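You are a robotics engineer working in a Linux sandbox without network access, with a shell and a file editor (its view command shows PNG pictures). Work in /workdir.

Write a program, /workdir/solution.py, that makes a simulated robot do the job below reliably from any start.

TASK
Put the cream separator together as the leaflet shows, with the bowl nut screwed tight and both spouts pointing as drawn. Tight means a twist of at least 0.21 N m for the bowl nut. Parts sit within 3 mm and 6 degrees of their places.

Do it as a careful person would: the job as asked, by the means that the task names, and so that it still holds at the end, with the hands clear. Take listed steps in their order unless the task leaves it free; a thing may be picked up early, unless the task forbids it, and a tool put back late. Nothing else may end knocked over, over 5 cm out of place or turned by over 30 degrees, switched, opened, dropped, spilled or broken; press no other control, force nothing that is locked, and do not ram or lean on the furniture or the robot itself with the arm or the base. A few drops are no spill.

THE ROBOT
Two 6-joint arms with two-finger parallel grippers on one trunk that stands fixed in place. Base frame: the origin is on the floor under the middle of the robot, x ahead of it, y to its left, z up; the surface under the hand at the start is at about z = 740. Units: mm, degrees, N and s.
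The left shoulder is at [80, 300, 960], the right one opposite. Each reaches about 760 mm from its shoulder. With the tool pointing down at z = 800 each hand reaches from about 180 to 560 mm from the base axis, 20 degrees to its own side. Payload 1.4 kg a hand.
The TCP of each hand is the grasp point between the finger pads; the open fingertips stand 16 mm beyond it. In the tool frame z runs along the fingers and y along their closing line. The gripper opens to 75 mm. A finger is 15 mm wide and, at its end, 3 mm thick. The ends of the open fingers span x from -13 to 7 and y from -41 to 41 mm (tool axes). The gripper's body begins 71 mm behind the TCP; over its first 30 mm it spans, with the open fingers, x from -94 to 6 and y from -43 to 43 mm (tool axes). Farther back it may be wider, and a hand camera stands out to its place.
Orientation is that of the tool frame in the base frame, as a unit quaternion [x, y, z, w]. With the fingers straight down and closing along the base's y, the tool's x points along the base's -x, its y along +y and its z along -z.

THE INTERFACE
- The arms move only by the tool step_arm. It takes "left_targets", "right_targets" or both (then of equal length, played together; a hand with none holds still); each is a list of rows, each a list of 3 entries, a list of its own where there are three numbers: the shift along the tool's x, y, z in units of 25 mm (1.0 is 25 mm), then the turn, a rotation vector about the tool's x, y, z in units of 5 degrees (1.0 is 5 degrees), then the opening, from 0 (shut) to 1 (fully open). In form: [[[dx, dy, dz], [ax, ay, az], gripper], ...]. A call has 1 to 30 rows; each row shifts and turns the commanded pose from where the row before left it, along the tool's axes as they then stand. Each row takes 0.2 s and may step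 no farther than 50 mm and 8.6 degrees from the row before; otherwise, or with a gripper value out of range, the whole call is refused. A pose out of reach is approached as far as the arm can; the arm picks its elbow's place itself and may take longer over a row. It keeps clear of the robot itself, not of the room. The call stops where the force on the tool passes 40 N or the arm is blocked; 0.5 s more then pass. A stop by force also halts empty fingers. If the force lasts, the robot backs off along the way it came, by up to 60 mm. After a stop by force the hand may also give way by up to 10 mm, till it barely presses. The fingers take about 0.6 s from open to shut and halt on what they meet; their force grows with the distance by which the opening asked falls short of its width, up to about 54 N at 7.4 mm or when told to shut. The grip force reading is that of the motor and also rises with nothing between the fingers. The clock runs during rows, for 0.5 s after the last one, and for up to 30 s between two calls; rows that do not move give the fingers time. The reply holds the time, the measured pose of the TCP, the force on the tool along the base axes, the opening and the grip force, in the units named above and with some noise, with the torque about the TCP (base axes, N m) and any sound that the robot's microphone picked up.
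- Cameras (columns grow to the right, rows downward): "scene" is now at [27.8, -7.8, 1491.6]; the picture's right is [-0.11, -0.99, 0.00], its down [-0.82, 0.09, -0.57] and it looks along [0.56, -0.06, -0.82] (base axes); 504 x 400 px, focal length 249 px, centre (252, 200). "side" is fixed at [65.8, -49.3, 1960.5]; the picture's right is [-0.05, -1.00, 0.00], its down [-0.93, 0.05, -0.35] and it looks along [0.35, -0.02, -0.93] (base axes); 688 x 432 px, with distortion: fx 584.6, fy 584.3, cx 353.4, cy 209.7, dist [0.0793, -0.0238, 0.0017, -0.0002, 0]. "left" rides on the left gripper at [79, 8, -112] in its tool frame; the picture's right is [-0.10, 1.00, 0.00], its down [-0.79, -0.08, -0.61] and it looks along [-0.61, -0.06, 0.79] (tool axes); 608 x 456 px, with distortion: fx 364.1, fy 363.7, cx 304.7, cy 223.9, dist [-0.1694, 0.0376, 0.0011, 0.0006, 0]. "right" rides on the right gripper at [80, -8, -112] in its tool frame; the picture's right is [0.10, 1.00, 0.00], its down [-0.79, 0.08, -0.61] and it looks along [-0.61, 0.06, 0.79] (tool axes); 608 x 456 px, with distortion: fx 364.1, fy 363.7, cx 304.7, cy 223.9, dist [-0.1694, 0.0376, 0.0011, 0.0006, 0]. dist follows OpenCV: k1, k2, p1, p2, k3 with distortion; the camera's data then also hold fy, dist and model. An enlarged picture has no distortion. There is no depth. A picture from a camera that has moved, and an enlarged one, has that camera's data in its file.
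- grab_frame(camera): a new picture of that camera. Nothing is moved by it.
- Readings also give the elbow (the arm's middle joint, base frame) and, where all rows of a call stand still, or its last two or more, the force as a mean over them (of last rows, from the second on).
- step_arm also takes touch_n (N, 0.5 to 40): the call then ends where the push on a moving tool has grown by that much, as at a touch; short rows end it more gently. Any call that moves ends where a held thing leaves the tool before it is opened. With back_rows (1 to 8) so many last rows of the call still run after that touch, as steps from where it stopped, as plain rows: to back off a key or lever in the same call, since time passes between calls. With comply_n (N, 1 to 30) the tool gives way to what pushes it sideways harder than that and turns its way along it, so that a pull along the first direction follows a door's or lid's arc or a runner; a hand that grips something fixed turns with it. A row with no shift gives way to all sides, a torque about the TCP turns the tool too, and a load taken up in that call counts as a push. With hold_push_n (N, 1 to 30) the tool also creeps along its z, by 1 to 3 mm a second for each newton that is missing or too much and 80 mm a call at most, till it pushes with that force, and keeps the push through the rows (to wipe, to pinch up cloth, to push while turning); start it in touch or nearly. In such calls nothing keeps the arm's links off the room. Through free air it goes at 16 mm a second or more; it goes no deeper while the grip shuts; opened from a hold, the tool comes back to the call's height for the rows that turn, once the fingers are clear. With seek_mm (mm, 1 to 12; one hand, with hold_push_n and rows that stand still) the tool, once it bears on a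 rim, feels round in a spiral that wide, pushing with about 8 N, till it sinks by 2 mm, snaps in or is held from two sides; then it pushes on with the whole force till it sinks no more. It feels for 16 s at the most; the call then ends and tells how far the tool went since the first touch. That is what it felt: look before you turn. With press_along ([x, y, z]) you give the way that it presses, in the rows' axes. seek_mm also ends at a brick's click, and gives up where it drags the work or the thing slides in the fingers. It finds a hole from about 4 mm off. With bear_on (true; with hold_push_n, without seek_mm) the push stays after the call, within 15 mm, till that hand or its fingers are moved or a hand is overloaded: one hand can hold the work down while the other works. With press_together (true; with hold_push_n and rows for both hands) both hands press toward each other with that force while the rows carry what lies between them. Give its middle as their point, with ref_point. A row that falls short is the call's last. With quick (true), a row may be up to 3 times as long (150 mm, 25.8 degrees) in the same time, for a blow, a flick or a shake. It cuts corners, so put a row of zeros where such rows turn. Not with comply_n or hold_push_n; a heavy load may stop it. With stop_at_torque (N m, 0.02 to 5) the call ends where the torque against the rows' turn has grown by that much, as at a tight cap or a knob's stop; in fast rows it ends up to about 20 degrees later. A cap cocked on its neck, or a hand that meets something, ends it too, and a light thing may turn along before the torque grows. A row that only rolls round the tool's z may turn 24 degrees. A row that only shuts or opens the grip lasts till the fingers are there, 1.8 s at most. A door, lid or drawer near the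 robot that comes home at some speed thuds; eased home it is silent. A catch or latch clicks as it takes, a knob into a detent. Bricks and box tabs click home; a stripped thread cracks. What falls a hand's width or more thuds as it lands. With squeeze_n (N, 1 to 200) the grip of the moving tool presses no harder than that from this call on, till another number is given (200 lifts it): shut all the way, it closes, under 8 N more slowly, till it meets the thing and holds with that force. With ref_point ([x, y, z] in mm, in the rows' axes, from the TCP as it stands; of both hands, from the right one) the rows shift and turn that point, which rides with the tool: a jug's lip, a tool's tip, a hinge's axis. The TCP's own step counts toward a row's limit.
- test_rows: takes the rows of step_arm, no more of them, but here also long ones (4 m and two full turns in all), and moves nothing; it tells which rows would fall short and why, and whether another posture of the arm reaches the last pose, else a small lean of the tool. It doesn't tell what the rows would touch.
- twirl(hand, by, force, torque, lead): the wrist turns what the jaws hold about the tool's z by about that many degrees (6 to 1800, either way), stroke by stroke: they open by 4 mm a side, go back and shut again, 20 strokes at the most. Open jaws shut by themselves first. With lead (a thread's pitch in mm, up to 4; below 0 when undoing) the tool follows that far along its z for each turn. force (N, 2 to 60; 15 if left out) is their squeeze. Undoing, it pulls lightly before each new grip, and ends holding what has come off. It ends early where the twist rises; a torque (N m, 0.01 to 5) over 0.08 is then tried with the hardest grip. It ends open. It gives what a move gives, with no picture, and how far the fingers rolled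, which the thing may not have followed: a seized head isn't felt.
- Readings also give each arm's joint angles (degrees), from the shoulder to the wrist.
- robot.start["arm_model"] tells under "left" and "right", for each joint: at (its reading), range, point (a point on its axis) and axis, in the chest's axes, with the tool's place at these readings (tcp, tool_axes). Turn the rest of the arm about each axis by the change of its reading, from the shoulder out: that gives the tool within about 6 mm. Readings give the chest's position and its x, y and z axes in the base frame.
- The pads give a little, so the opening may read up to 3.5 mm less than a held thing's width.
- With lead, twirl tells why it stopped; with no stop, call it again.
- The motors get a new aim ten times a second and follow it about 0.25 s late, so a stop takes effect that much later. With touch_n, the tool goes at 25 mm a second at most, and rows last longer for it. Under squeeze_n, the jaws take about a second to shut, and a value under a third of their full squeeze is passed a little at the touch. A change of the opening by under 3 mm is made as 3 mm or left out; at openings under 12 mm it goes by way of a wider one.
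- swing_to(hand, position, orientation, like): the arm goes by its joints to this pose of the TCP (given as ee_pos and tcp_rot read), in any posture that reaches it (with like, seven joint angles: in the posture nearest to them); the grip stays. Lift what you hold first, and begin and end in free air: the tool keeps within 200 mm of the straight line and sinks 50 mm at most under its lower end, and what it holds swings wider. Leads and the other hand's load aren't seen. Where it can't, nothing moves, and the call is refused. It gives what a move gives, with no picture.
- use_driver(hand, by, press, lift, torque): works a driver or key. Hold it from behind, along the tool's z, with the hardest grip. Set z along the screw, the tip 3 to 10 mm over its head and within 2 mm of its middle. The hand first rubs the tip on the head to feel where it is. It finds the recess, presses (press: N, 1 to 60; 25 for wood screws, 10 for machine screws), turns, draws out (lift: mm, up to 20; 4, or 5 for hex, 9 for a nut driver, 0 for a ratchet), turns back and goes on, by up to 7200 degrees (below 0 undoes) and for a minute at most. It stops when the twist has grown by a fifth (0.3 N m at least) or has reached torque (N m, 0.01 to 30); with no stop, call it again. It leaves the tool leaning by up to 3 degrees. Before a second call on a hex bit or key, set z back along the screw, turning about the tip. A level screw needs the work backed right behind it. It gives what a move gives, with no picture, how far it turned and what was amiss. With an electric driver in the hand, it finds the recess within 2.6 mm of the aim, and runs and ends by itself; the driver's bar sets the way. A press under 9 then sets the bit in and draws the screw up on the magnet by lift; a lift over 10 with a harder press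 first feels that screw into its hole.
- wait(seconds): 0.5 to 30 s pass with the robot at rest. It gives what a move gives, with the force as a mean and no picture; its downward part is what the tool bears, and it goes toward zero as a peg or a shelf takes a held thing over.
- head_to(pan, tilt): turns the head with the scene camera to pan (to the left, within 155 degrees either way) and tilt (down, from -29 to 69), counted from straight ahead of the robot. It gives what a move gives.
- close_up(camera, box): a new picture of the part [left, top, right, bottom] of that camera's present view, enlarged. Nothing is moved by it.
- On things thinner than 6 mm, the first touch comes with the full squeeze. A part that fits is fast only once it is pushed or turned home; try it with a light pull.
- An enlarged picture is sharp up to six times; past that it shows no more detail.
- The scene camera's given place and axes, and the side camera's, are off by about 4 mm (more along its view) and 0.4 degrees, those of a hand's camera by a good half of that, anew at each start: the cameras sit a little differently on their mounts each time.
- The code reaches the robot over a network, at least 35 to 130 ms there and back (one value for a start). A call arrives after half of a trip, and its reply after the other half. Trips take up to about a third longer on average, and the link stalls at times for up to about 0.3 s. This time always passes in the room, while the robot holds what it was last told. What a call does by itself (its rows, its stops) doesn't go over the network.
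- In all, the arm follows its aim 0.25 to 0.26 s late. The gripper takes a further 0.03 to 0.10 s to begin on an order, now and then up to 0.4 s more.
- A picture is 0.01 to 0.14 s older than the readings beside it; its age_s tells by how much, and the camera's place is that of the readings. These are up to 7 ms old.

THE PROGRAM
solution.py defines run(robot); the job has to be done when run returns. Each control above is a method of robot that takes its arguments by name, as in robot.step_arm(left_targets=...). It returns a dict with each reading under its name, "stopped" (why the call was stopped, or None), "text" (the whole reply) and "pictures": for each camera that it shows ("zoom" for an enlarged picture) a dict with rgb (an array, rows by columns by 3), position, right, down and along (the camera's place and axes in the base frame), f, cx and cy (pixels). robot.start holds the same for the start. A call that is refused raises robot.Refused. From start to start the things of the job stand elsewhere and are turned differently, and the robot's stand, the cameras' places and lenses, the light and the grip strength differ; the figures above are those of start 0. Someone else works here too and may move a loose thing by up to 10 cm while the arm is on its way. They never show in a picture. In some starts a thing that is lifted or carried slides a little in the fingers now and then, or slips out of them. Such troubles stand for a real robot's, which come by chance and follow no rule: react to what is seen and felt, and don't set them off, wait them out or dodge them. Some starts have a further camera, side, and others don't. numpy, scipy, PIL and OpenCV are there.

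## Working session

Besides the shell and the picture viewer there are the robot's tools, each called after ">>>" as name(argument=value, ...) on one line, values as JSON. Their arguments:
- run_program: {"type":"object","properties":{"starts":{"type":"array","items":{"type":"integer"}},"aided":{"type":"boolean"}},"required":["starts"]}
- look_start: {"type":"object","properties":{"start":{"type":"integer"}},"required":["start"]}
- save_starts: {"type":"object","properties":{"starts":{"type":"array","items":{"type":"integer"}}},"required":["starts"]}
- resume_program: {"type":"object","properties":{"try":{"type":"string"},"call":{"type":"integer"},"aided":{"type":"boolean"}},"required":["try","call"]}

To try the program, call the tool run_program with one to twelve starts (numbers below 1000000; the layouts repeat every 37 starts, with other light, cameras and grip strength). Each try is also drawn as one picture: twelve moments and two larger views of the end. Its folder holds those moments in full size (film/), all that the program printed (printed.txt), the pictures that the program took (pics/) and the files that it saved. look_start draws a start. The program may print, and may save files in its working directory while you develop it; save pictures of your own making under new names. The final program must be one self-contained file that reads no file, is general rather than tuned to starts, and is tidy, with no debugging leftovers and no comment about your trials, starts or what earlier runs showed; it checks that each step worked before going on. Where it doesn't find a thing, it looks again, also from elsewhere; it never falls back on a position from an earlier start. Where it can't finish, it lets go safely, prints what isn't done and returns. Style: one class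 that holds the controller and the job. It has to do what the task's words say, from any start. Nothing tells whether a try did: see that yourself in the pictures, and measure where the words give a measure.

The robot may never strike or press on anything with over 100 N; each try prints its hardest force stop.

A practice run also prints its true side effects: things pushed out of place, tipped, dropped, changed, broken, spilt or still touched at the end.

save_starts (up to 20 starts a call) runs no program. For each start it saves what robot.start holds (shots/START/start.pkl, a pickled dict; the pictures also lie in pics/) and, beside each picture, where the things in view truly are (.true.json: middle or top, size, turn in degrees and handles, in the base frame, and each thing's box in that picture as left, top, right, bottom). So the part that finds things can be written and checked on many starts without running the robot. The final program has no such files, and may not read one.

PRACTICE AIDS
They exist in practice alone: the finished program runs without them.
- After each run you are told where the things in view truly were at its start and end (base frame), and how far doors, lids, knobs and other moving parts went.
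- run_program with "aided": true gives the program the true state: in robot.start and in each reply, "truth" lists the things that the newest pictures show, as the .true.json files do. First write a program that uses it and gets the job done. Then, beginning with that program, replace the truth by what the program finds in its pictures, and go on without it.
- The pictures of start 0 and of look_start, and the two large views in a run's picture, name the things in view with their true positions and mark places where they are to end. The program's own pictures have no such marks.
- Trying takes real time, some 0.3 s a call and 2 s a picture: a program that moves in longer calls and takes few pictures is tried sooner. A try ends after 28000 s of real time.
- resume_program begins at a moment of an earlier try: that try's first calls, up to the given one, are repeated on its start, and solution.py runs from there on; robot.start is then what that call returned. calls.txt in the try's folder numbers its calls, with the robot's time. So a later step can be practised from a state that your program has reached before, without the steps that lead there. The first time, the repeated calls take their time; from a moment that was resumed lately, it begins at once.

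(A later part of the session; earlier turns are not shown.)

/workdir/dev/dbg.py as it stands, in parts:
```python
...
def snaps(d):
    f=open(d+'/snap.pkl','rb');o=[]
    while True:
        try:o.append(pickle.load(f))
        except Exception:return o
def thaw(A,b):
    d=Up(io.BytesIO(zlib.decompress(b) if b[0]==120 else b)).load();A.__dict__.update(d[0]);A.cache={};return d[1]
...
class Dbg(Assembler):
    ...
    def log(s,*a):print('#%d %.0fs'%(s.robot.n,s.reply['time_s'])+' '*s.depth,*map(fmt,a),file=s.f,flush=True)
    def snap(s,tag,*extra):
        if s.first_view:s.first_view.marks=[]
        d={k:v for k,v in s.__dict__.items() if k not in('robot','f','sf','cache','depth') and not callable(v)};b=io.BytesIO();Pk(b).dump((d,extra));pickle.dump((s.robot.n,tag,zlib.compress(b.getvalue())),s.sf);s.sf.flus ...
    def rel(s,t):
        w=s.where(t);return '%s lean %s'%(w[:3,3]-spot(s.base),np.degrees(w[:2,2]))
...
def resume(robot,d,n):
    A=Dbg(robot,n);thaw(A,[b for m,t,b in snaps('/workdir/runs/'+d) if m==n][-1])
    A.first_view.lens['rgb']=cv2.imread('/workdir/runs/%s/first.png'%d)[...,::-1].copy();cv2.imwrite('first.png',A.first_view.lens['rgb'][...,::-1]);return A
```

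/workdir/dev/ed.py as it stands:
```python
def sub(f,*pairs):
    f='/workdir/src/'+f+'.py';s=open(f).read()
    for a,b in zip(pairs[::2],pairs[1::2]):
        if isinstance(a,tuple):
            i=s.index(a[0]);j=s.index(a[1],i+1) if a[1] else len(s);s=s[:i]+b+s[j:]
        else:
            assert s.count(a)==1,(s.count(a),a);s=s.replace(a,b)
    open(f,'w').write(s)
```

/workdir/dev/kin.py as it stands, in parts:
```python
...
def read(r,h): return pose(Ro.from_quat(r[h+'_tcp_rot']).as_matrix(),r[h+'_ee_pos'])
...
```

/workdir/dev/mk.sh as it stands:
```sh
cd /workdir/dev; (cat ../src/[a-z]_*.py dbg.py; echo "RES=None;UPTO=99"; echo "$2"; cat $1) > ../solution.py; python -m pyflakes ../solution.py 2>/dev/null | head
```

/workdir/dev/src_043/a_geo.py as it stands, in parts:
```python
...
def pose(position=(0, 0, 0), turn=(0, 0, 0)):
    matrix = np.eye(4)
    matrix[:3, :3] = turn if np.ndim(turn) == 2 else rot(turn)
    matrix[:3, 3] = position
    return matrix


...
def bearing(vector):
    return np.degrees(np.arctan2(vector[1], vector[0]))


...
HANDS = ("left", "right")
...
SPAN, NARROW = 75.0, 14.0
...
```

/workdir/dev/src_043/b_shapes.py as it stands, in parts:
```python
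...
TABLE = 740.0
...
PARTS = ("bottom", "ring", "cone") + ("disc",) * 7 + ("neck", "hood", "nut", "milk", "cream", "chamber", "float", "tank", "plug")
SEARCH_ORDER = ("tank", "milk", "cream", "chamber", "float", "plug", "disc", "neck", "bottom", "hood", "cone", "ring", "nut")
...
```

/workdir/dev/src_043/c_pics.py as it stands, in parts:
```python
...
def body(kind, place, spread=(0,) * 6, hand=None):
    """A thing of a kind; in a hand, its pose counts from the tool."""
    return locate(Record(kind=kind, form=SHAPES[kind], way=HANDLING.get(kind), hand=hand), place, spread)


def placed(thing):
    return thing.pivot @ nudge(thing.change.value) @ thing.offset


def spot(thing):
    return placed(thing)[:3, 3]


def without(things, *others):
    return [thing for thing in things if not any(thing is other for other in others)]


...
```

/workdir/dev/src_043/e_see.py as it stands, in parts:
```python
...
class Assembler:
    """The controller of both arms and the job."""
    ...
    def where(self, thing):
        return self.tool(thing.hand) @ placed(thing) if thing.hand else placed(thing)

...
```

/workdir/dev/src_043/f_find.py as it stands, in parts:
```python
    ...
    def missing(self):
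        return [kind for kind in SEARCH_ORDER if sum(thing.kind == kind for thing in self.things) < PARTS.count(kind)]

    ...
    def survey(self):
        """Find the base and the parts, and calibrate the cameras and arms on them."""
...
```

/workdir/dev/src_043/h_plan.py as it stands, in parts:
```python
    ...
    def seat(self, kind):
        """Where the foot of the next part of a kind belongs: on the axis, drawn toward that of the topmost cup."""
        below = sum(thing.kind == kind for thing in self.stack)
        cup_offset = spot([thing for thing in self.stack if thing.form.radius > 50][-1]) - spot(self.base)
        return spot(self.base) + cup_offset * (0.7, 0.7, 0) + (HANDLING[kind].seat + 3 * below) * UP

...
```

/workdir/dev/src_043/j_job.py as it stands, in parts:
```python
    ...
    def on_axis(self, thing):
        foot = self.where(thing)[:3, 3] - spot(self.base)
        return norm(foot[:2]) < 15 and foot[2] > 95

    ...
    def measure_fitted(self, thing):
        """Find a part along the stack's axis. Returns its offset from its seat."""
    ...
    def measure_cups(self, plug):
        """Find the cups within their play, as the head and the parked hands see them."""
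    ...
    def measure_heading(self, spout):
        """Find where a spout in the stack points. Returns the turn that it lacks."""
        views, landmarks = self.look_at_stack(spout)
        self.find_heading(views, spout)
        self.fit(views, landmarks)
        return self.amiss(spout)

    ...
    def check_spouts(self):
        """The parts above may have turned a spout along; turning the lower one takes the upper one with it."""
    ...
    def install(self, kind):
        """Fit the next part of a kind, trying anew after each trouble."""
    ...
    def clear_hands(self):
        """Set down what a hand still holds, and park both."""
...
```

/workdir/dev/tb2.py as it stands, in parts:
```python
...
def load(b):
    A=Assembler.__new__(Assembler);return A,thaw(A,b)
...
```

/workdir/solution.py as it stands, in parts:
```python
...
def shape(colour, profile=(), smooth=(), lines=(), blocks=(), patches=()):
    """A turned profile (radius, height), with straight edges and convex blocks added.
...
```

```bash
cd /workdir/dev; python - <<'E'
import glob,re,numpy as np
np.set_printoptions(precision=2,suppress=True,linewidth=200)
R=[]
for d in sorted(glob.glob('../runs/03[4789]*/log.txt')):
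    t=open(d).read()
    if 'missing' not in t or 'start100' in d:continue
    for k,m in enumerate(re.finditer(r'see disc pic\d+ (\S+) (\S+) \[(.*?)\].*\n.*accept disc -> True',t)):
        p=np.array(m[3].split(),float);R.append((k,max(float(m[1]),float(m[2])),min(float(m[1]),float(m[2])),np.hypot(*p[:2]),p[2]-124-3*k))
R=np.array(R)
for k in range(7):
    S=R[R[:,0]==k];print(k,len(S),*[np.percentile(S[:,j],[0,5,50,100]) for j in(1,2,3,4)])
E
sed -n 28,125p ../src/f_find.py; grep -n "self.tried" ../src/*.py | cut -c1-190
```

```text
0 45 [0.63 0.64 0.69 0.78] [0.52 0.55 0.63 0.73] [0.22 0.29 0.73 1.41] [0.1 0.1 0.2 0.4]
1 44 [0.53 0.54 0.62 0.76] [0.44 0.46 0.55 0.71] [0.1  0.2  0.57 1.4 ] [-0.2   0.01  0.3   0.5 ]
2 44 [0.57 0.59 0.65 0.73] [0.44 0.47 0.56 0.67] [0.1  0.23 0.64 1.51] [0.  0.2 0.3 0.5]
3 43 [0.58 0.59 0.66 0.74] [0.47 0.49 0.56 0.7 ] [0.1  0.2  0.67 1.35] [0.1  0.11 0.3  0.6 ]
4 43 [0.57 0.58 0.65 0.72] [0.41 0.46 0.53 0.67] [0.28 0.3  0.67 1.43] [0.2 0.2 0.3 0.5]
5 42 [0.51 0.55 0.64 0.71] [0.41 0.45 0.52 0.65] [0.1  0.22 0.62 1.41] [-0.1  0.   0.1  0.4]
6 42 [0.55 0.57 0.63 0.7 ] [0.4  0.44 0.5  0.64] [0.14 0.2  0.6  1.36] [-0.2  -0.09  0.1   0.3 ]
        def evidence(turn):
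            self.believe(thing, known @ pose(turn=turn * UP))
            marks = [self.edges_of(view, self.camera_frame(view)[0], thing, 200) for view in views]
            total = sum(len(mark.points) * self.likeness(view, thing, step=3)[0] for view, mark in zip(views, marks) if mark)
            return total * (1.06 if abs(turn) < 20 else 1)

        self.believe(thing, known @ pose(turn=max(steps(POINTED[thing.kind], 2.5), key=evidence) * UP))

    def cells(self, kind):
        """Spots that cover the table around the base, at the height where a kind of part is kept."""
        return apply(placed(self.base), grid(range(-180, 301, 120), range(-540, 541, 120), [PERCH.get(kind, 0)]))

    def missing(self):
        return [kind for kind in SEARCH_ORDER if sum(thing.kind == kind for thing in self.things) < PARTS.count(kind)]

    def find_parts(self, view):
        for kind in self.missing():
            for score, thing in self.sightings(view, kind, self.cells(kind)):
                if score > 0.27 and kind in self.missing() and all(norm(spot(other) - spot(thing)) > 20 for other in self.loose()):
                    self.things.append(thing)

    def loose(self):
        return [thing for thing in without(self.things, *self.stack) if thing.kind in PARTS and not thing.hand]

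    def find_holders(self, view):
        """The rack under the discs and the rest under the ring."""
        spots = {kind: np.array([spot(thing) * (1, 1, 0) + TABLE * UP for thing in self.loose() if thing.kind == kind])
                 for kind in ("plug", "disc", "ring")}
        if len(spots["plug"]) and len(spots["disc"]):
            racks = [pose(spots["plug"][0], angle * UP) for angle in steps(90, 0.5)]
            rack = min(racks, key=lambda rack: norm(apply(rack, PEGS) - spots["disc"][:, None], axis=2).min(1).clip(0, 10).sum())
            self.things.append(body("rack", rack))
        for centre in spots["ring"]:
            rest = body("rest", pose(centre), (0, 0, 8, 2, 2, 0))
            self.find_heading([view], rest)
            self.things.append(rest)

    def survey(self):
        """Find the base and the parts, and calibrate the cameras and arms on them."""
        for hand in HANDS:
            self.park(hand)
        for pan in (0, 15, -15):
            self.robot.head_to(pan=pan, tilt=58)
            view = self.table_view()
            found = self.sightings(view, "base", grid(range(300, 700, 120), range(-360, 361, 120), [TABLE]))
            if found and found[0][0] > 0.2:
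                break
        else:
            raise Trouble("the base is not to be seen")
        self.base = found[0][1]
        self.things, self.stack = [self.base], [self.base]
        self.first_view = view
        self.find_parts(view)
        self.calibrate(view)
        locate(self.base, placed(self.base))
        self.find_holders(view)
        self.first_parts = [body(thing.kind, placed(thing)) for thing in self.loose()]

    # -------------------------------------------------------------- calibrating

    def lookouts(self, hand, targets, count):
        """Postures, as unlike as can be, from which the hand's camera sees the targets; the first sees the first one."""
        options = []
        for target, turn, roll, tilt, distance in product(targets, (0, -50, 50), (0, -35, 35), (20, 35, 5), (190, 140)):
            tool = slanted(target, bearing(target - SHOULDER[hand]) + turn, tilt) @ pose(turn=roll * UP)
            tool = tool @ pose((0.4 * distance - 35, 0, -distance))
            angles = self.solve(hand, tool)
            if angles is not None and room(angles) > 2 and abs(angles[2]) < 56 and tool[2, 3] > TABLE + 150:
                options.append(angles)
        options = np.array([angles for angles in options if self.clearance(hand, [angles], SPAN) >= 40])
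        chosen = list(options[:1])
        while 0 < len(chosen) < count:
            chosen.append(options[norm((options[:, None] - chosen) / (2, 1, 1, 1, 1, 2), axis=2).min(1).argmax()])
        return chosen[:1] + sorted(chosen[1:], key=lambda angles: -abs(angles[0] - PARK[hand][0]))

    def register(self, view, groups, free, reach, earlier=()):
        """Bring a view roughly into line by seeking each group of things up to a reach from where it should appear."""
        camera, step = self.camera_frame(view)[0], min(3, reach / 9)
        shifts = grid(steps(reach, step), steps(reach, step), [0]) @ camera[:3, :3].T
        view.marks = []
        for group in groups:
            group = [thing for thing in group if reach > 40 or self.edges_of(view, camera, thing, 40)]
            scores = sum((self.likeness(view, thing, shifts, 1.3 * step) for thing in group), np.zeros(len(shifts)))
            if scores.max() > 0.1:
                view.marks += self.match(view, group, step, shifts[scores.argmax()])
        for width in np.geomspace(reach, 0.7 * step, 8):
            self.refine([view, *earlier], free, width)

    def calibrate(self, table_view):
        """Fit the errors of the joints and the cameras, together with the places of the things."""
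        views, free = [table_view], [self.scene_error] + [thing.change for thing in self.things]
        self.fit(views, self.things, free, 2)
        for hand, arm in self.arms.items():
            arm.opening = SPAN
            own, errors = [], [arm.zero, arm.sag, arm.root, arm.mount]
            for angles in self.lookouts(hand, [spot(thing) + thing.form.height / 2 * UP for thing in self.things], 11) + [PARK[hand]]:
                with suppress(Trouble):
                    self.travel(hand, angles)
../src/e_see.py:18:        self.tried, self.inspected = [], []
../src/h_plan.py:44:                stale = sum((old.hand, old.side) == (hand, side) and abs(old.heading - heading) < 25 for old in self.tried)
../src/j_job.py:142:        self.tried.append(plan)
../src/j_job.py:262:            self.press_home(thing, min(22 + 4 * len(self.tried), 34))
../src/j_job.py:305:        leeway = min(1.2 + 0.5 * len(self.tried), 2.6) if thing.kind == "plug" else 2.6
../src/j_job.py:511:        if self.tried and self.tried[-1].fitting:
../src/j_job.py:512:            self.things.append(body(kind, self.tried[-1].place))
../src/j_job.py:549:        self.tried, self.inspected, trouble = [], [], None
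../src/j_job.py:566:                plan = self.tried[-1]
```

```bash
cd /workdir/dev; python - <<'E'
from ed import sub
sub('j_job','(2 if thing.kind == "disc" else 4)','(0.9 if thing.kind == "disc" else 4)',
'''        self.tried.append(plan)
''','''        self.tried.append(plan)
        self.arrived = self.on_axis(thing)
''',
'''        if len(stops) > 1 and self.where(thing)[2, 3] > TABLE + stops[0] - 8:
''','''        self.arrived = True
        if len(stops) > 1 and self.where(thing)[2, 3] > TABLE + stops[0] - 8:
''',
'''        """Look for a part on the stack's axis, and then all over the table."""
''','''        """Look for a part all over the table, but first on the stack's axis if it may have got there."""
''',
'''        if self.tried and self.tried[-1].fitting:
            self.things.append(body(kind, self.tried[-1].place))
            with suppress(Trouble):
                self.measure_fitted(self.things[-1])
                return
''','''        if self.arrived and self.tried and self.tried[-1].fitting:
            self.arrived = False
            self.things.append(body(kind, self.tried[-1].place))
            with suppress(Trouble):
                self.measure_fitted(self.things[-1])
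                return
''',
'''                if kind not in self.missing():
                    return

''','''                if kind not in self.missing():
                    return
        self.arrived = True

''',
'if abs(self.measure_heading(spout)) < 3.5:','if abs(self.measure_heading(spout)) < 2.3 + 0.5 * count:',
'''            for _ in range(4):
                if abs(self.measure_heading''','''            for count in range(4):
                if abs(self.measure_heading''')
sub('e_see','self.tried, self.inspected = [], []','self.tried, self.inspected, self.arrived = [], [], False')
E
sed -n 1,32p ../src/e_see.py; sed -n 1,42p ../src/g_move.py; grep -n "def park" -A14 ../src/g_move.py | cut -d- -f2-; head -8 ../runs/043_start108/calls.txt; ls ../runs/043_start108/pics/*.png | head -12; grep -h "aim \|  stack" ../runs/039_start92/log.txt | tail -22 | cut -c1-130; for d in ../runs/039*; do grep "  stack" $d/log.txt | tail -2 | head -1 | sed 's/.*mi/mi/;s/ch.*//'; done
```

```text
Trouble = RuntimeError


class Assembler:
    """The controller of both arms and the job."""

    def __init__(self, robot):
        cv2.setNumThreads(1)
        self.robot = robot
        self.reply = robot.start
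        self.lenses = dict(robot.start["pictures"])
        self.wood, self.cache = {}, {}
        self.things, self.stack = [], []
        self.fixtures = [body("stand", np.eye(4))] + [body("shoulder", pose(SHOULDER[hand])) for hand in HANDS]
        self.base = self.first_view = self.first_parts = self.head_view = None
        self.tried, self.inspected, self.arrived = [], [], False
        self.scene_error = unknown([0.4] * 3 + [4, 4, 8])
        self.arms = {}
        for hand in HANDS:
            angles = read_joints(self.reply, hand)
            self.arms[hand] = Record(
                angles=angles, command=angles.copy(), play=np.zeros(6), lash=np.zeros(6), opening=SPAN,
                zero=unknown([0.7, 0.7, 0.7, 3.5, 3.5, 3.5]), sag=unknown([0, 0.01, 0.01, 0.08, 0.2, 0.1]),
                root=unknown([0.6, 1.2, 0.1, 14, 10, 8]), mount=unknown([0.25] * 3 + [2, 2, 4]), slack=self.fresh_slack(),
                grip=[body(kind, np.eye(4), hand=hand) for kind in ("finger+", "finger-", "palm")])

    # -------------------------------------------------------------- frames
    # Each comes with its terms: the unknowns it depends on, and their world twists.

    @staticmethod

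    # -------------------------------------------------------------- moving

    def solve(self, hand, tool):
        """The joint readings at which the tool truly has a pose; None beyond the arm's range."""
        arm = self.arms[hand]
        angles = inverse(hand, inv(self.root(hand)) @ tool)
        if angles is None:
            return None
        angles = angles - arm.zero.value - arm.slack.value
        angles = angles - (FLEX + arm.sag.value) * gravity(chain(hand, angles))
        return angles if room(angles) > -4 else None

    def clearance(self, hand, path, opening, load=None, ignore=()):
        """For each posture, the least gap between the hand with its load and all else, up to 40 mm."""
        balls = hand_balls(hand, opening)
        if load is not None:
            skin = apply(placed(load), np.vstack([surface(load.form, int(5 * load.form.radius)), *load.form.blocks]))
            balls = np.r_[balls, np.c_[skin, np.zeros(len(skin))]]
        as_read = [chain(hand, angles) for angles in path]
        true = [self.true_chain(hand, angles, gravity(frames)) for angles, frames in zip(path, as_read)]
        radii, gaps = np.tile(np.r_[balls[:, 3], 45], (len(path), 1)), np.full((len(path), len(balls) + 1), 40.0)
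        # The robot keeps clear of itself by its readings.
        for chains, things in ((as_read, self.fixtures), (true, without(self.things, *map(self.held, HANDS), *ignore))):
            points = np.array([np.r_[apply(frames[-1], balls[:, :3]), frames[3:4, :3, 3]] for frames in chains])
            for thing in things:
                local = apply(inv(placed(thing)), points)
                near = norm(local - thing.form.middle, axis=2) < thing.form.bound + radii + gaps
                if near.any():
                    gaps[near] = np.minimum(gaps[near], distance(thing.form, local[near]) - radii[near])
        return np.minimum(gaps, np.where(radii > 5, points[..., 2] - radii - TABLE, 40)).min(1)

    def rows(self, hand, path):
        """The rows that lead the command through joint postures, none of them too long."""
        rows, last = [], forward(hand, self.arms[hand].command)
        for tool in (forward(hand, angles) for angles in path):
            count = int(max(norm((tool - last)[:3, 3]) / 48, norm(rotvec(inv(last) @ tool)) / 8.4)) + 1
            for between in [blend(last, tool, (i + 1) / count) for i in range(count)]:
                step, last = inv(last) @ between, between
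                rows.append([(step[:3, 3] / 25).tolist(), (rotvec(step) / 5).tolist(), self.arms[hand].opening / SPAN])
        return rows

146:    def parked(self, hand):
        return abs(self.arms[hand].angles - PARK[hand]).max() < 6

149:    def park(self, hand):
        if not self.parked(hand):
            self.travel(hand, PARK[hand])
        if self.arms[hand].opening > NARROW:
            self.work_fingers(hand, NARROW)

    def held(self, hand):
        return next((thing for thing in self.things if thing.hand == hand), None)

    def forget(self, thing):
        self.things, self.stack = without(self.things, thing), without(self.stack, thing)

    def work_fingers(self, hand, opening, force=200):
        """Open or shut the fingers and wait until they stand still. Kept from opening, they give way, lest they grip from within."""
        arm = self.arms[hand]
1 4.1 s step_arm
2 5.2 s step_arm
3 9.1 s step_arm
4 10.3 s step_arm
5 11.3 s head_to
6 11.4 s grab_frame
7 11.5 s close_up
8 11.5 s close_up
../runs/043_start108/pics/000_left.png
../runs/043_start108/pics/000_right.png
../runs/043_start108/pics/000_scene.png
../runs/043_start108/pics/000_side.png
../runs/043_start108/pics/008_scene.png
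../runs/043_start108/pics/009_zoom.png
../runs/043_start108/pics/010_zoom.png
../runs/043_start108/pics/011_zoom.png
../runs/043_start108/pics/012_zoom.png
../runs/043_start108/pics/013_zoom.png
../runs/043_start108/pics/014_zoom.png
../runs/043_start108/pics/015_zoom.png
#987 1552s      stack [0.1 0.1 0.1] [ 0.6 -0.3  0.3] mi [-0.2  0.6] -1.4 cr [0.1 0.7] 0.2 ch [-0.7  0.4]
#992 1560s      stack [-0.1 -0.  -0. ] [-0.  -0.1 -0.1] mi [-0.2 -0.1] -1.2 cr [0.  0.5] 0.3 ch [-0.8  0.6]
#1011 1583s     stack [-0.  0.  0.] [ 0.6 -0.2  0.5] mi [-0.2  0. ] -1.2 cr [-0.1  0.4] -0.2 ch [-0.8  0.5]
#1031 1619s      stack [-0.3 -0.1 -0.2] [0.4 0.6 1.5] mi [-0.1 -0.1] -1.6 cr [-0.1  0.2] -0.5 ch [-0.8  0.3] fl [-0.8  0.6]
#1038 1635s      stack [-0.4 -0.7  0. ] [ 0.1 -0.1  0.2] mi [0. 0.] -1.7 cr [0.  0.4] -0.6 ch [-0.9  0.3] fl [-1.   0.4]
#1054 1661s     stack [1.5 0.4 1.1] [-0.3  0.1  0.1] mi [-0.1  0.1] -2.0 cr [-0.1  0.3] -0.7 ch [-0.6 -0.1] fl [-0.6  0.4]
#1069 1694s      stack [0.2 0.  0.4] [0.1 0.5 0.2] mi [0.1 0.1] -1.8 cr [0.2 0.6] -0.7 ch [-0.2  0.2] fl [-0.6  0.4] ta [0.5 0.7]
#1076 1702s      stack [ 0.1  0.1 -0. ] [ 0.8 -1.2  0.3] mi [0.1 0.3] -2.0 cr [0.2 0.7] -0.8 ch [-0.1  0.4] fl [-0.6  0.4] ta [0.4
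#1094 1726s      stack [ 0.2  0.1 -0. ] [-0.5 -0.2 -0.5] mi [0.2 0.2] -2.2 cr [0.3 0.6] -0.5 ch [-0.5  0.2] fl [-0.6  0.4] ta [-0.
#1100 1731s      stack [0.  0.  0.1] [-0.4  1.   0.2] mi [0.1 0.7] -2.2 cr [0.3 0.6] 0.3 ch [-0.4  0.2] fl [-0.6  0.4] ta [-1.4  0
#1108 1738s      stack [-0. -0. -0.] [ 0.4 -0.2  0.4] mi [0.2 0.5] -2.3 cr [0.3 0.5] 0.4 ch [-0.5  0.1] fl [-0.6  0.4] ta [-0.1 -0
#1114 1745s     stack [-0.1 -0.1 -0. ] [ 1.6 -1.8  0.4] mi [0.1 0.5] -2.3 cr [0.1 0.7] 0.3 ch [-0.5  0.2] fl [-0.6  0.4] ta [-0.4 
#1119 1754s   stack [0.1 0.1 0. ] [0.3 0.6 1.3] mi [0.2 0. ] -2.3 cr [0.3 0.6] -0.6 ch [-0.5 -0.2] fl [-0.6  0.4] ta [ 0.2 -1.4] p
#1119 1754s aim milk
#1123 1774s    stack [-0.8 -0.   0.3] [ 0.2 -0.2  0. ] mi [0.4 0. ] -20.2 cr [ 0.3 -0.1] -0.6 ch [-0.4 -0.6] fl [-0.6  0.4] ta [ 0
#1139 1813s   stack [-0.3 -0.4  0.2] [-0.4  0.2 -0.2] mi [ 1.1 -0.5] -20.0 cr [1.1 0.2] -1.0 ch [0.7 1.2] fl [-0.6  0.4] ta [ 0.7 
#1142 1813s   stack [0.1 0.1 0. ] [ 0. -0. -0.] mi [ 1.2 -0.7] -0.9 cr [1.2 0.3] -1.9 ch [0.9 1.5] fl [-0.6  0.4] ta [0.9 0.1] pl 
#1142 1813s aim cream
#1146 1856s    stack [ 0.  -0.  -0.1] [ 1.5 -1.4  0.3] mi [ 0.7 -0.4] -0.8 cr [1.  0.5] 18.2 ch [0.8 1.7] fl [-0.6  0.4] ta [0.8 0
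#1160 1894s   stack [-0.   0.   0.1] [0.6 0.2 1.2] mi [0.  0.6] -0.7 cr [-0.1  1.4] 17.4 ch [-0.8  2.2] fl [-0.6  0.4] ta [-0.5  1
#1163 1894s   stack [-0.  0.  0.] [-0.1  0.1  0. ] mi [0.3 0.5] -0.7 cr [0.  1.7] -0.2 ch [-1.   1.5] fl [-0.6  0.4] ta [-0.6  1.3
#1166 1894s   stack [0.1 0.  0. ] [ 0. -0.  0.] mi [0.4 0.5] -0.8 cr [0.  1.8] -0.2 ch [-1.   1.6] fl [-0.6  0.4] ta [-0.7  1.5]
mi [-0.8  0.7] -1.3 cr [-0.3  1.1] 0.4 
mi [-1.   0.4] -2.4 cr [-1.   1.5] -0.1 
mi [0.1 0. ] -1.2 cr [0.6 0.3] 0.6 
mi [-0.6  0.5] 0.3 cr [-0.2  1.2] 1.6 
mi [0.3 0.5] -0.7 cr [0.  1.7] -0.2 
mi [ 0.2 -0.8] 0.0 cr [ 0.2 -0.4] 0.3 
mi [-0.1 -0.4] -0.4 cr [ 0.3 -0. ] 0.2 
mi [-0.4 -0.9] -0.2 cr [-0.  -0.4] -0.6 
mi [1.  0.4] -0.4 cr [0.3 0.1] 0.3 
mi [ 0.3 -1. ] -0.6 cr [ 0.5 -0.7] -0.5 
mi [-0.8 -1.1] -1.2 cr [-1.2 -0.4] 0.4 
mi [ 1.  -0.5] 0.2 cr [0.3 0.8] -0.3 
```

```bash
cd /workdir/dev; python - <<'E'
from ed import sub
sub('j_job','< 2.3 + 0.5 * count:','< tolerance + 0.5 * count:',
'''    def check_spouts(self):
        """The parts above may have turned a spout along; turning the lower one takes the upper one with it."""
''','''    def check_spouts(self, tolerance):
        """The parts above may have turned a spout along; turning the lower one takes the upper one with it."""
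        self.clear_hands()
''',
'''            for kind in PARTS:
                self.install(kind)
            self.clear_hands()
            self.check_spouts()
''','''            for kind in PARTS[:-1]:
                self.install(kind)
            self.check_spouts(2.5)
            self.install("plug")
            self.check_spouts(3.5)
''')
E
cat > r2.py <<'E'
def final(A,tag):
    A.clear_hands();p=[t for t in A.things if t.kind=='plug'][0];A.stack=without(A.stack,p);A.measure_cups(p);b=spot(A.base)
    m=[(spot(A.stack[i])-b) for i in (15,16,18)];o=A.measure_fitted(p)
    A.log('FINAL',tag,*m,'plug',A.rel(p));A.stack.append(p)
def begin(robot):
    A=Dbg(robot);A.survey();return A
def run(robot):
    A=resume(robot,*RES) if RES else begin(robot)
    try:
        A.log('missing',A.missing(),spot(A.base),bearing(placed(A.base)[:,0]))
        for k in PARTS[len(A.stack)-1:UPTO]:
            if k=='plug':A.check_spouts(2.5)
            A.install(k)
        A.clear_hands();A.snap('parked')
        if UPTO>30:A.check_spouts(3.5);final(A,'')
    except Exception:A.log(traceback.format_exc());print('exc')
    A.snap('end');print('fitted',len(A.stack)-1,'cpu %.0f'%time.process_time())
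E
(cat r2.py; cat <<'E'
def begin(robot):
    A=Dbg(robot);B=Assembler.__new__(Assembler);thaw(B,[b for m,t,b in snaps('/workdir/runs/039_start100') if t=='parked'][-1])
    for h in HANDS:a,b=A.arms[h],B.arms[h];a.command=a.angles+b.command-b.angles-b.play;a.opening=NARROW
    done=('bottom','ring','cone','disc','disc','disc')
    A.missing=lambda:[k for k in SEARCH_ORDER if sum(t.kind==k for t in A.things)<PARTS.count(k)-done.count(k)-(k=='disc')]
    A.survey();del A.missing
    for k in done:t=body(k,pose(A.seat(k)));A.things.append(t);A.stack.append(t)
    o=spot(A.base)-(500,30,0)
    for k,p in (('bottom',(551,-392,0)),('ring',(514,-242,9)),('cone',(399,-508,0)),*[('disc',(x,y,23)) for x,y in((327,-137),(409,-137),(409,-219),(409,-383))]):A.first_parts.append(body(k,pose(o+p)))
    A.first_view.lens['rgb']=first(A.first_view.lens);cv2.imwrite('first.png',A.first_view.lens['rgb'][...,::-1])
    for t in A.things:A.log(t.kind,A.rel(t))
    return A
E
) > r7.py; grep -n "def table_view" -A22 ../src/*.py | cut -d- -f3-; grep -n "first.png\|table%" dbg.py | cut -c1-200; cat ../runs/043_start108/pics/009_zoom.json; sed -n 5,24p ../runs/043_start108/calls.txt | tr '\n' ' '
```

```text
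../src/e_see.py:128:    def table_view(self):
        """One sharp picture of the whole table, joined from enlarged pictures of the scene camera."""
        wide = self.wide_view("scene")
        lens, size = wide.lens, np.array(wide.lens["rgb"].shape[1::-1])
        corners = project(lens, apply(inv(self.camera_frame(wide)[0]), box((170, 800), (-680, 680), (TABLE, TABLE + 60))))
        low, high = np.maximum(corners.min(0), 0).astype(int), np.minimum(corners.max(0), size).astype(int)
        gain = 900 / lens["f"]
        joined = dict(lens, f=900.0, fy=900.0, dist=None, cx=float((lens["cx"] - low[0]) * gain), cy=float((lens["cy"] - low[1]) * gain))
        joined["rgb"] = np.zeros((*((high - low) * gain).astype(int)[::-1], 3), np.uint8)
        counts = np.ceil((high - low) * gain / size).astype(int)
        tile = (high - low) / counts
        for index in grid(*map(range, counts)):
            edges = np.r_[np.maximum(low + index * tile - 3, 0), np.minimum(low + (index + 1) * tile + 3, size)]
            zoom = self.robot.close_up(camera="scene", box=edges.astype(int).tolist())["pictures"]["zoom"]
            scale = joined["f"] / zoom["f"]
            shift = [joined[c] - 0.5 - scale * (zoom[c] - 0.5) for c in ("cx", "cy")]
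            cv2.warpAffine(zoom["rgb"], np.c_[scale * np.eye(2), shift], joined["rgb"].shape[1::-1], joined["rgb"],
                           cv2.INTER_LINEAR, cv2.BORDER_TRANSPARENT)
        return self.view_of("scene", joined)

    def visible(self, view, camera, points, thing=None, alone=False):
        """Which points, given in the camera's frame, can be seen; alone, only the thing itself hides any."""
        shown = in_picture(view.lens, points) | alone
71:        v.camera=='scene' and cv2.imwrite('table%d.png'%s.robot.n,v.lens['rgb'][...,::-1]);s.snap('suspects',v,k);return super().suspects(v,k)
73:        cv2.imwrite('first.png',v.lens['rgb'][...,::-1]);return super().calibrate(v)
114:    A.first_view.lens['rgb']=cv2.imread('/workdir/runs/%s/first.png'%d)[...,::-1].copy();cv2.imwrite('first.png',A.first_view.lens['rgb'][...,::-1]);return A
{"position": [23.4, -0.0, 1490.7], "right": [0.0003, -1.0, 0.0], "down": [-0.8488, -0.0002, -0.5287], "along": [0.5287, 0.0001, -0.8488], "f": 984.4, "cx": 984.6, "cy": 327.0, "age_s": 0.027}5 11.3 s head_to 6 11.4 s grab_frame 7 11.5 s close_up 8 11.5 s close_up 9 11.6 s close_up 10 11.7 s close_up 11 11.8 s close_up 12 11.8 s close_up 13 11.9 s close_up 14 12.0 s close_up 15 42.6 s step_arm 16 42.7 s grab_frame 17 47.5 s step_arm 18 47.6 s grab_frame 19 51.5 s step_arm 20 51.5 s grab_frame 21 57.8 s step_arm 22 57.9 s grab_frame 23 61.8 s step_arm 24 61.9 s grab_frame 
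```

```bash
cd /workdir/dev; cat >> r7.py <<'E'
def first(L):
    import json
    im=L['rgb'].copy()
    for n in range(9,17):
        f='/workdir/runs/043_start108/pics/%03d_zoom.'%n;z=json.load(open(f+'json'));s=L['f']/z['f']
        cv2.warpAffine(cv2.imread(f+'png')[...,::-1].copy(),np.c_[s*np.eye(2),[L[c]-.5-s*(z[c]-.5) for c in('cx','cy')]],im.shape[1::-1],im,cv2.INTER_LINEAR,cv2.BORDER_TRANSPARENT)
    return im
E
sed -i 's/A.missing=lambda:/A.missing=lambda:/' r7.py; sed -n 1,23p dbg.py | cut -c1-160; sed -n 38,42p dbg.py | cut -c1-200; sh mk.sh r7.py "UPTO=10"; python -m py_compile ../solution.py; grep -n "grab_frame" ../runs/043_start113/calls.txt | tail -3; python - <<'E'
import json,glob
# where did the force stop of 113 occur: list long gaps / pictures by time
L=[l.split() for l in open('../runs/043_start113/calls.txt')]
print(set(len(l) for l in L), [l for l in L if len(l)>4][:5])
E
```

```text
import pickle,time,traceback,glob,io,os,weakref,zlib
class Limit(Exception):pass
np.set_printoptions(precision=1,suppress=True,linewidth=200)
class Pic(np.ndarray):pass
class Prox:
    def __init__(s,r,n=0):s.r=r;s.n=n;s.limit=n+1700;s.start=r.start;s.Refused=r.Refused
    def __getattr__(s,k):
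        def f(**a):
            if s.n>s.limit:s.limit+=40;raise Limit()
            try:o=getattr(s.r,k)(**a)
            finally:s.n+=1
            for c,l in o.get('pictures',{}).items():l['n']=s.n+1;l['cam']=c;l['truth']=o.get('truth')
            return o
        return f
class Pk(pickle.Pickler):
    def persistent_id(s,o):
        if isinstance(o,np.ndarray) and o.dtype==np.uint8 and o.ndim==3:return ('rgb',o.shape)
        if isinstance(o,Record) and hasattr(o,'stops') and o is HANDLING[o.kind]:return ('way',o.kind)
        if isinstance(o,Record) and hasattr(o,'hulls'):return ('form',[k for k in SHAPES if SHAPES[k] is o][0])
class Up(pickle.Unpickler):
    def persistent_load(s,p):return np.broadcast_to(np.uint8(0),p[1]) if p[0]=='rgb' else (HANDLING if p[0]=='way' else SHAPES)[p[1]]
    return str(x)
class Dbg(Assembler):
    def __init__(s,robot,n=0):
        s.f=open('log.txt','w');s.sf=open('snap.pkl','wb');s.depth=0;super().__init__(Prox(robot,n))
    def log(s,*a):print('#%d %.0fs'%(s.robot.n,s.reply['time_s'])+' '*s.depth,*map(fmt,a),file=s.f,flush=True)
60:60 168.3 s grab_frame
62:62 176.1 s grab_frame
152:152 304.8 s grab_frame
{4} []
```

View /workdir/runs/043_start113/film.png

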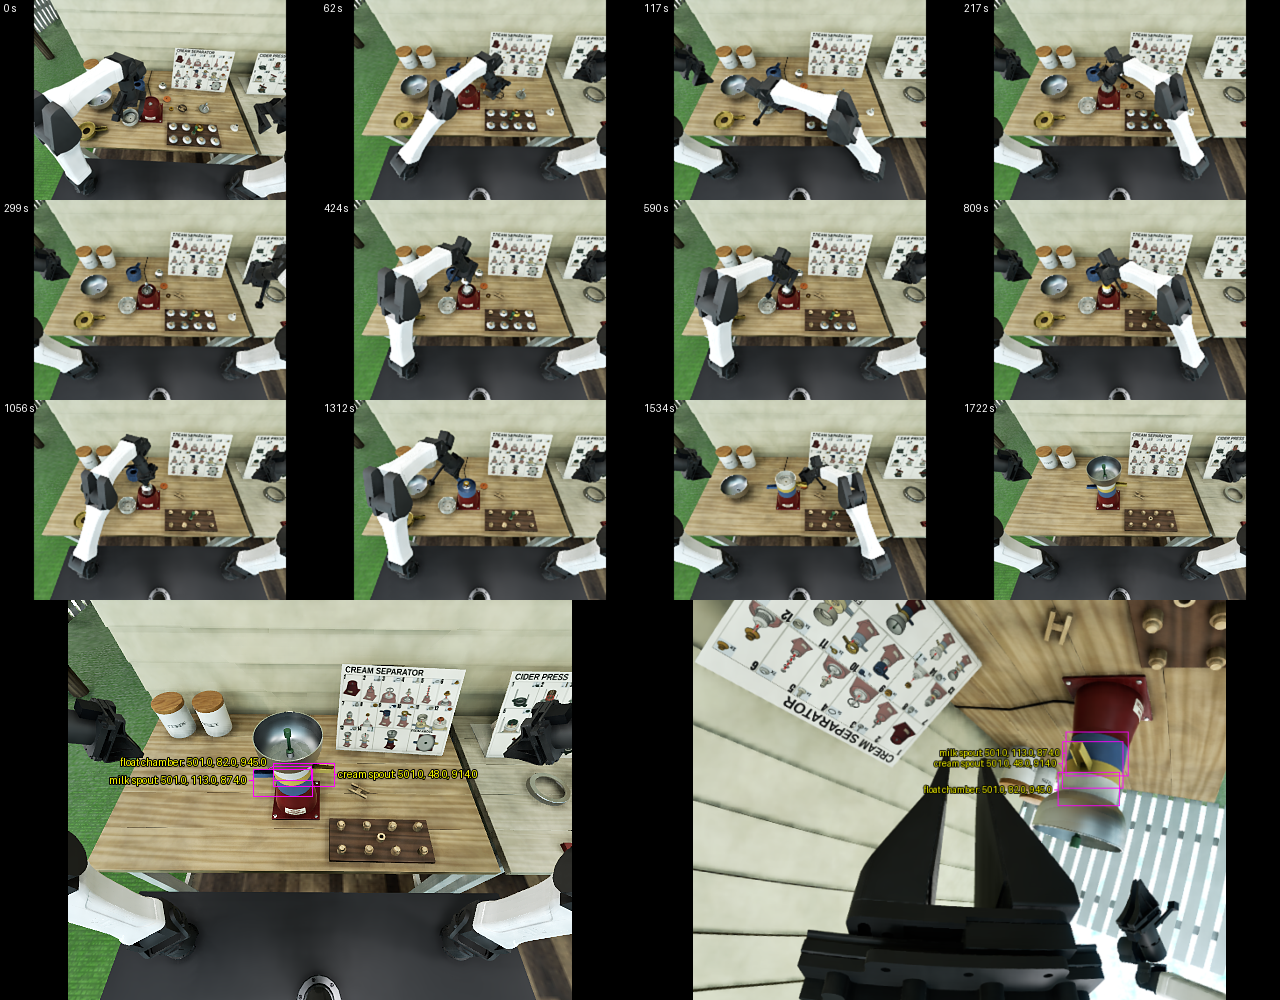

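```bash
cd /workdir/dev; python - <<'E'
import glob
for d in sorted(glob.glob('../runs/043_*')):
    L=[l.split() for l in open(d+'/calls.txt')];T=[float(l[1]) for l in L]
    D=[round(b-a,1) for a,b in zip(T,T[1:])]
    k=[i for i in range(len(D)-130,len(D)-6) if all(1.4<=x<=1.9 for x in D[i:i+3])]
    print(d[-3:],k[:1],D[k[0]-1:k[0]+9] if k else '')
E
```

```text
102 [978] [0.8, 1.5, 1.6, 1.5, 1.6, 1.5, 1.6, 1.5, 0.1, 0.1]
103 [961] [0.8, 1.5, 1.6, 1.6, 1.5, 1.6, 1.5, 1.6, 0.0, 0.1]
104 [1026] [0.8, 1.6, 1.5, 1.6, 1.6, 1.6, 1.5, 1.6, 0.1, 0.0]
105 [962] [1.3, 1.6, 1.6, 1.5, 1.6, 1.6, 1.5, 1.6, 0.1, 0.1]
106 [893] [0.8, 1.4, 1.6, 1.6, 1.7, 1.6, 1.7, 1.6, 1.7, 0.1]
107 [1027] [0.8, 1.4, 1.6, 1.6, 1.6, 1.6, 1.6, 1.7, 1.6, 0.1]
108 [] 
109 [962] [0.9, 1.6, 1.6, 1.6, 1.6, 1.6, 1.9, 1.6, 0.1, 0.1]
110 [1076] [1.3, 1.6, 1.6, 1.6, 1.7, 1.6, 1.6, 1.7, 0.1, 0.1]
111 [980] [0.8, 1.6, 1.7, 1.6, 1.6, 1.5, 1.6, 1.6, 0.0, 0.1]
112 [1110] [1.3, 1.6, 1.6, 1.6, 1.6, 1.6, 1.6, 1.6, 0.1, 0.0]
113 [1128] [0.8, 1.6, 1.5, 1.6, 1.6, 1.6, 1.6, 1.5, 0.1, 0.1]
```

>>> resume_program(try="043_start108", call=368, aided=true)

```text
start 108: the program ran to its end; ended at 1047 s after 242 calls; force stops 0; side effects: sep disc1 is still touched; picture: runs/044_start108/film.png
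truly, at the start (base frame, mm): bowl bottom middle [551.0, -392.0, 780.0], turned 53.0 degrees; rubber ring middle [514.0, -242.0, 751.0], turned -62.0 degrees; distributor cone middle [399.0, -508.0, 759.0], turned 77.0 degrees; cone disc middle [327.0, -137.0, 768.0], turned -90.0 degrees; cone disc middle [327.0, -219.0, 768.0], turned -90.0 degrees; cone disc middle [327.0, -301.0, 768.0], turned -90.0 degrees; cone disc middle [327.0, -383.0, 768.0], turned -90.0 degrees; cone disc middle [409.0, -137.0, 768.0], turned -90.0 degrees; cone disc middle [409.0, -219.0, 768.0], turned -90.0 degrees; cone disc middle [409.0, -383.0, 768.0], turned -90.0 degrees; necked disc middle [409.0, -301.0, 773.0], turned -90.0 degrees; bowl hood middle [552.0, -110.0, 769.0], turned 22.0 degrees; milk spout middle [648.0, 198.0, 769.0], turned 179.0 degrees; cream spout middle [343.0, 431.0, 757.0], turned 174.0 degrees; float chamber middle [343.0, 251.0, 761.0], turned 40.0 degrees; float middle [479.0, 178.0, 753.0], turned -158.0 degrees
truly, at the end (base frame, mm): bowl bottom middle [500.0, 30.0, 886.0], turned 90.0 degrees; rubber ring middle [500.0, 29.0, 853.0], turned 40.0 degrees; distributor cone middle [501.0, 30.0, 882.0], turned 149.0 degrees; cone disc middle [479.0, 37.0, 1170.0], turned 177.0 degrees; cone disc middle [500.0, 29.0, 878.0], turned -48.0 degrees; cone disc middle [501.0, 30.0, 881.0], turned -109.0 degrees; cone disc middle [328.0, -383.0, 768.0], turned -90.0 degrees; cone disc middle [501.0, 30.0, 869.0], turned -70.0 degrees; cone disc middle [501.0, 30.0, 872.0], turned -35.0 degrees; cone disc middle [501.0, 29.0, 875.0], turned -52.0 degrees; necked disc middle [411.0, -301.0, 773.0], turned -91.0 degrees; bowl hood middle [552.0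, -110.0, 769.0], turned 22.0 degrees; milk spout middle [648.0, 198.0, 769.0], turned 179.0 degrees; cream spout middle [343.0, 431.0, 757.0], turned 174.0 degrees; float chamber middle [343.0, 251.0, 761.0], turned 40.0 degrees; float middle [479.0, 178.0, 753.0], turned -158.0 degrees
exc
fitted 8 cpu 149
```

```bash
cd /workdir/dev; grep -v "stack \[\| at \[\|settle" ../runs/044_start108/log.txt | cut -c1-150 | head -120
```

```text
#60 770s base [0. 0. 0.] lean [-0.  0.]
#60 770s tank [108.8 379.6   0. ] lean [0. 0.]
#60 770s milk [181.6 166.9   0. ] lean [-0. -0.]
#60 770s cream [-122.1  398.     0. ] lean [-0.  0.]
#60 770s chamber [-156.2  221.9   -0. ] lean [0. 0.]
#60 770s float [-20.  148.7  -0. ] lean [-0. -0.]
#60 770s plug [-133.1 -289.1   16. ] lean [0. 0.]
#60 770s disc [-174.7 -411.5   23. ] lean [0. 0.]
#60 770s disc [-173.7 -247.9   23. ] lean [0. 0.]
#60 770s disc [-174.2 -329.7   23. ] lean [0. 0.]
#60 770s neck [ -92.4 -329.9   23. ] lean [-0. -0.]
#60 770s hood [  51.4 -140.3   -0. ] lean [-0.  0.]
#60 770s nut [-196.7  -83.9   -0. ] lean [0. 0.]
#60 770s rack [-133.1 -289.1   -0. ] lean [0. 0.]
#60 770s bottom [  0.   0. 106.] lean [0. 0.]
#60 770s ring [  0.    0.  110.5] lean [0. 0.]
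#60 770s cone [  0.    0.  122.8] lean [0. 0.]
#60 770s disc [  0.   0. 124.] lean [0. 0.]
#60 770s disc [  0.   0. 127.] lean [0. 0.]
#60 770s disc [  0.   0. 130.] lean [0. 0.]
#60 770s missing ['disc'] [495.   33.2 740. ] -0.44
#60 770s install disc
#60 770s  search disc
#61 780s   work_fingers left 14.00 -> 13.80
#62 781s   work_fingers right 14.00 -> 13.60
#71 781s     tumble pic64 0.53 [ 310.8 -139.1  796.2] lean 33 dir -94 cpu 5
#71 781s     tumble pic64 0.28 [ 363.9 -491.   764.9] lean 64 dir 0 cpu 4
#71 781s     tumble pic64 0.10 [469.8  32.  888.5] lean 169 dir 160 cpu 4
#71 781s     tumble pic64 0.05 [449.  29. 933.] lean 111 dir 11 cpu 4
#71 781s     tumble pic64 0.00 [ 398.2 -352.7  798.3] lean 47 dir -9 cpu 4
#71 781s     tumble pic64 0.02 [479.5  19.3 863.3] lean 151 dir -107 cpu 5
#71 781s   inspect pic64 disc
#75 817s      tumble pic76 0.67 [ 320.6 -144.9  770.3] lean 33 dir -94 cpu 9
#75 817s  plan disc -> l t35 s0 h-60 y30 c4.7
#75 817s  grip disc l t35 s0 h-60 y30 c4.7
#78 837s     see disc pic79 0.90 [-172.5 -246.9   22.9] lean [ 0. -0.] d [ 1.2  1.  -0.1] 0
#85 846s   work_fingers left 0 18 -> 50.40
#87 848s     see disc pic88 0.70 [-172.5 -246.2   45.5] lean [ 11.6 -10.3] d [ 0.9 -0.4  1.8] 15
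#87 848s  put_on disc l t35 s0 h-60 y30 c4.7
#88 854s   align disc l t35 s0 h-60 y30 c4.7 188
#90 854s      see disc pic91 0.59 0.49 [ -2.   -0.8 203.2] lean [-0.7 -0.2] d [ 1.  -0.9 -0.4] 1
#91 858s   align disc l t35 s0 h-60 y30 c4.7 160
#94 859s      see disc pic95 0.59 0.65 [ -0.4   0.7 159.7] lean [-0.3  0.3] d [ 0.1 -0.1  0.2] 0
#98 864s   lower disc [495.   33.2 877.5]
#109 877s   lower -> False
#109 877s   align disc l t35 s0 h-60 y30 c4.7 160
#112 878s      see disc pic113 0.58 0.65 [ -0.1   0.4 146.3] lean [-0.4  0.5] d [ 0.1  0.5 -0.2] 1
#114 883s   lower disc [495.   33.2 877.5]
#125 895s   lower -> False
#125 895s   align disc l t35 s0 h-60 y30 c4.7 160
#128 896s      see disc pic129 0.62 0.70 [  0.3  -1.3 151.7] lean [ 0.5 -1.1] d [-0.1 -0.4  0.1] 1
#135 904s   lower disc [495.   33.2 877.5]
#144 911s   lower -> True
#144 911s   let_go disc
#145 912s    work_fingers left 66 -> 66.20
#149 915s     see disc pic150 0.51 0.67 [ -0.   -0.2 133.4] lean [-0.2 -0.5]
#149 915s  accept disc -> True
#149 915s install disc
#149 915s  plan disc -> r t30 s0 h60 y-20 c5.9
#149 915s  grip disc r t30 s0 h60 y-20 c5.9
#151 922s   work_fingers left 14.00 -> 14.50
#153 926s     see disc pic154 0.85 [-173.1 -329.1   23.2] lean [0. 0.] d [1.  0.5 0.2] 0
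#161 936s   work_fingers right 0 18 -> 50.60
#163 937s     see disc pic164 0.73 [-173.6 -330.1   50.9] lean [0.1 0. ] d [ 0.  -0.6  0.8] 0
#163 937s  put_on disc r t30 s0 h60 y-20 c5.9
#164 944s   align disc r t30 s0 h60 y-20 c5.9 188
#166 944s      see disc pic167 0.43 0.62 [ -0.1  -2.3 194.5] lean [0.8 1. ] d [ 0.7  0.7 -0.7] 0
#170 949s   align disc r t30 s0 h60 y-20 c5.9 160
#173 951s      see disc pic174 0.45 0.67 [  0.3  -0.9 157. ] lean [-0.4 -0.7] d [0.1 0.2 0. ] 1
#177 956s   lower disc [495.   33.2 880.5]
#184 962s   lower -> True
#184 962s   let_go disc
#185 963s    work_fingers right 66 -> 65.50
#189 965s     see disc pic190 0.58 0.65 [  0.4   0.9 136.3] lean [-0.1  0.3]
#189 965s  accept disc -> True
#189 965s install disc
#189 965s  plan disc -> l t45 s0 h-90 y61 c6.0
#189 965s  grip disc l t45 s0 h-90 y61 c6.0
#191 974s   work_fingers right 14.00 -> 14.50
#193 981s     see disc pic194 0.66 [-170.  -171.4   26.2] lean [  0.8 -31.1] d [ 4.3  4.  -0. ] 3
#206 994s   work_fingers left 0 18 -> 51.30
#208 996s     see disc pic209 0.52 [-170.9 -168.3   58. ] lean [  0.3 -36.4] d [0.1 2.4 6.6] 6
#208 996s  put_on disc l t45 s0 h-90 y61 c6.0
#209 1002s   align disc l t45 s0 h-90 y61 c6.0 188
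#212 1003s      see disc pic213 0.55 0.24 [ -1.6  -3.9 186.8] lean [0.7 0.3] d [-0.4  0.6 -0.1] 1
#215 1008s   align disc l t45 s0 h-90 y61 c6.0 160
#218 1010s      see disc pic219 0.49 0.51 [ 11.9  -6.1 178.3] lean [ 2.9 -0.7] d [ 6.1 -3.2  2.3] 5
#223 1015s      see disc pic224 0.63 0.68 [  5.5  -2.6 173.3] lean [ 32.1 -14.4] d [-0.8 -0.3  0.3] 41
#223 1015s    !! align RuntimeError('a pose is out of reach')
#223 1015s  recover disc
#224 1019s  put_on disc l t45 s0 h-90 y61 c6.0
#224 1019s   align disc l t45 s0 h-90 y61 c6.0 160
#226 1019s      see disc pic227 0.62 0.62 [ -1.8   0.3 173.3] lean [ 38.7 -18. ] d [ 1.7 -1.3 -0.5] 6
#226 1019s    !! align RuntimeError('a pose is out of reach')
#226 1019s  recover disc
#227 1023s  put_on disc l t45 s0 h-90 y61 c6.0
#227 1023s   align disc l t45 s0 h-90 y61 c6.0 160
#229 1023s      see disc pic230 0.70 0.52 [-11.4   6.8 174.4] lean [ 40.8 -19.3] d [-1.1  1.   0.1] 0
#229 1023s    !! align RuntimeError('a pose is out of reach')
#229 1023s  recover disc
#230 1026s  put_on disc l t45 s0 h-90 y61 c6.0
#230 1026s   !! put_on RuntimeError('a pose is out of reach')
#230 1026s  recover disc
#231 1028s  put_on disc l t45 s0 h-90 y61 c6.0
#231 1028s   !! put_on RuntimeError('a pose is out of reach')
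#231 1028s  recover disc
#232 1030s  put_on disc l t45 s0 h-90 y61 c6.0
#232 1030s   !! put_on RuntimeError('a pose is out of reach')
#232 1030s  recover disc
#233 1032s  put_on disc l t45 s0 h-90 y61 c6.0
#233 1032s   !! put_on RuntimeError('a pose is out of reach')
#233 1032s  recover disc
#234 1033s  put_on disc l t45 s0 h-90 y61 c6.0
#234 1033s   !! put_on RuntimeError('a pose is out of reach')
#234 1033s  recover disc
#235 1035s  put_on disc l t45 s0 h-90 y61 c6.0
#235 1035s   !! put_on RuntimeError('a pose is out of reach')
#235 1035s  recover disc
#236 1037s  put_on disc l t45 s0 h-90 y61 c6.0
#236 1037s   !! put_on RuntimeError('a pose is out of reach')
```

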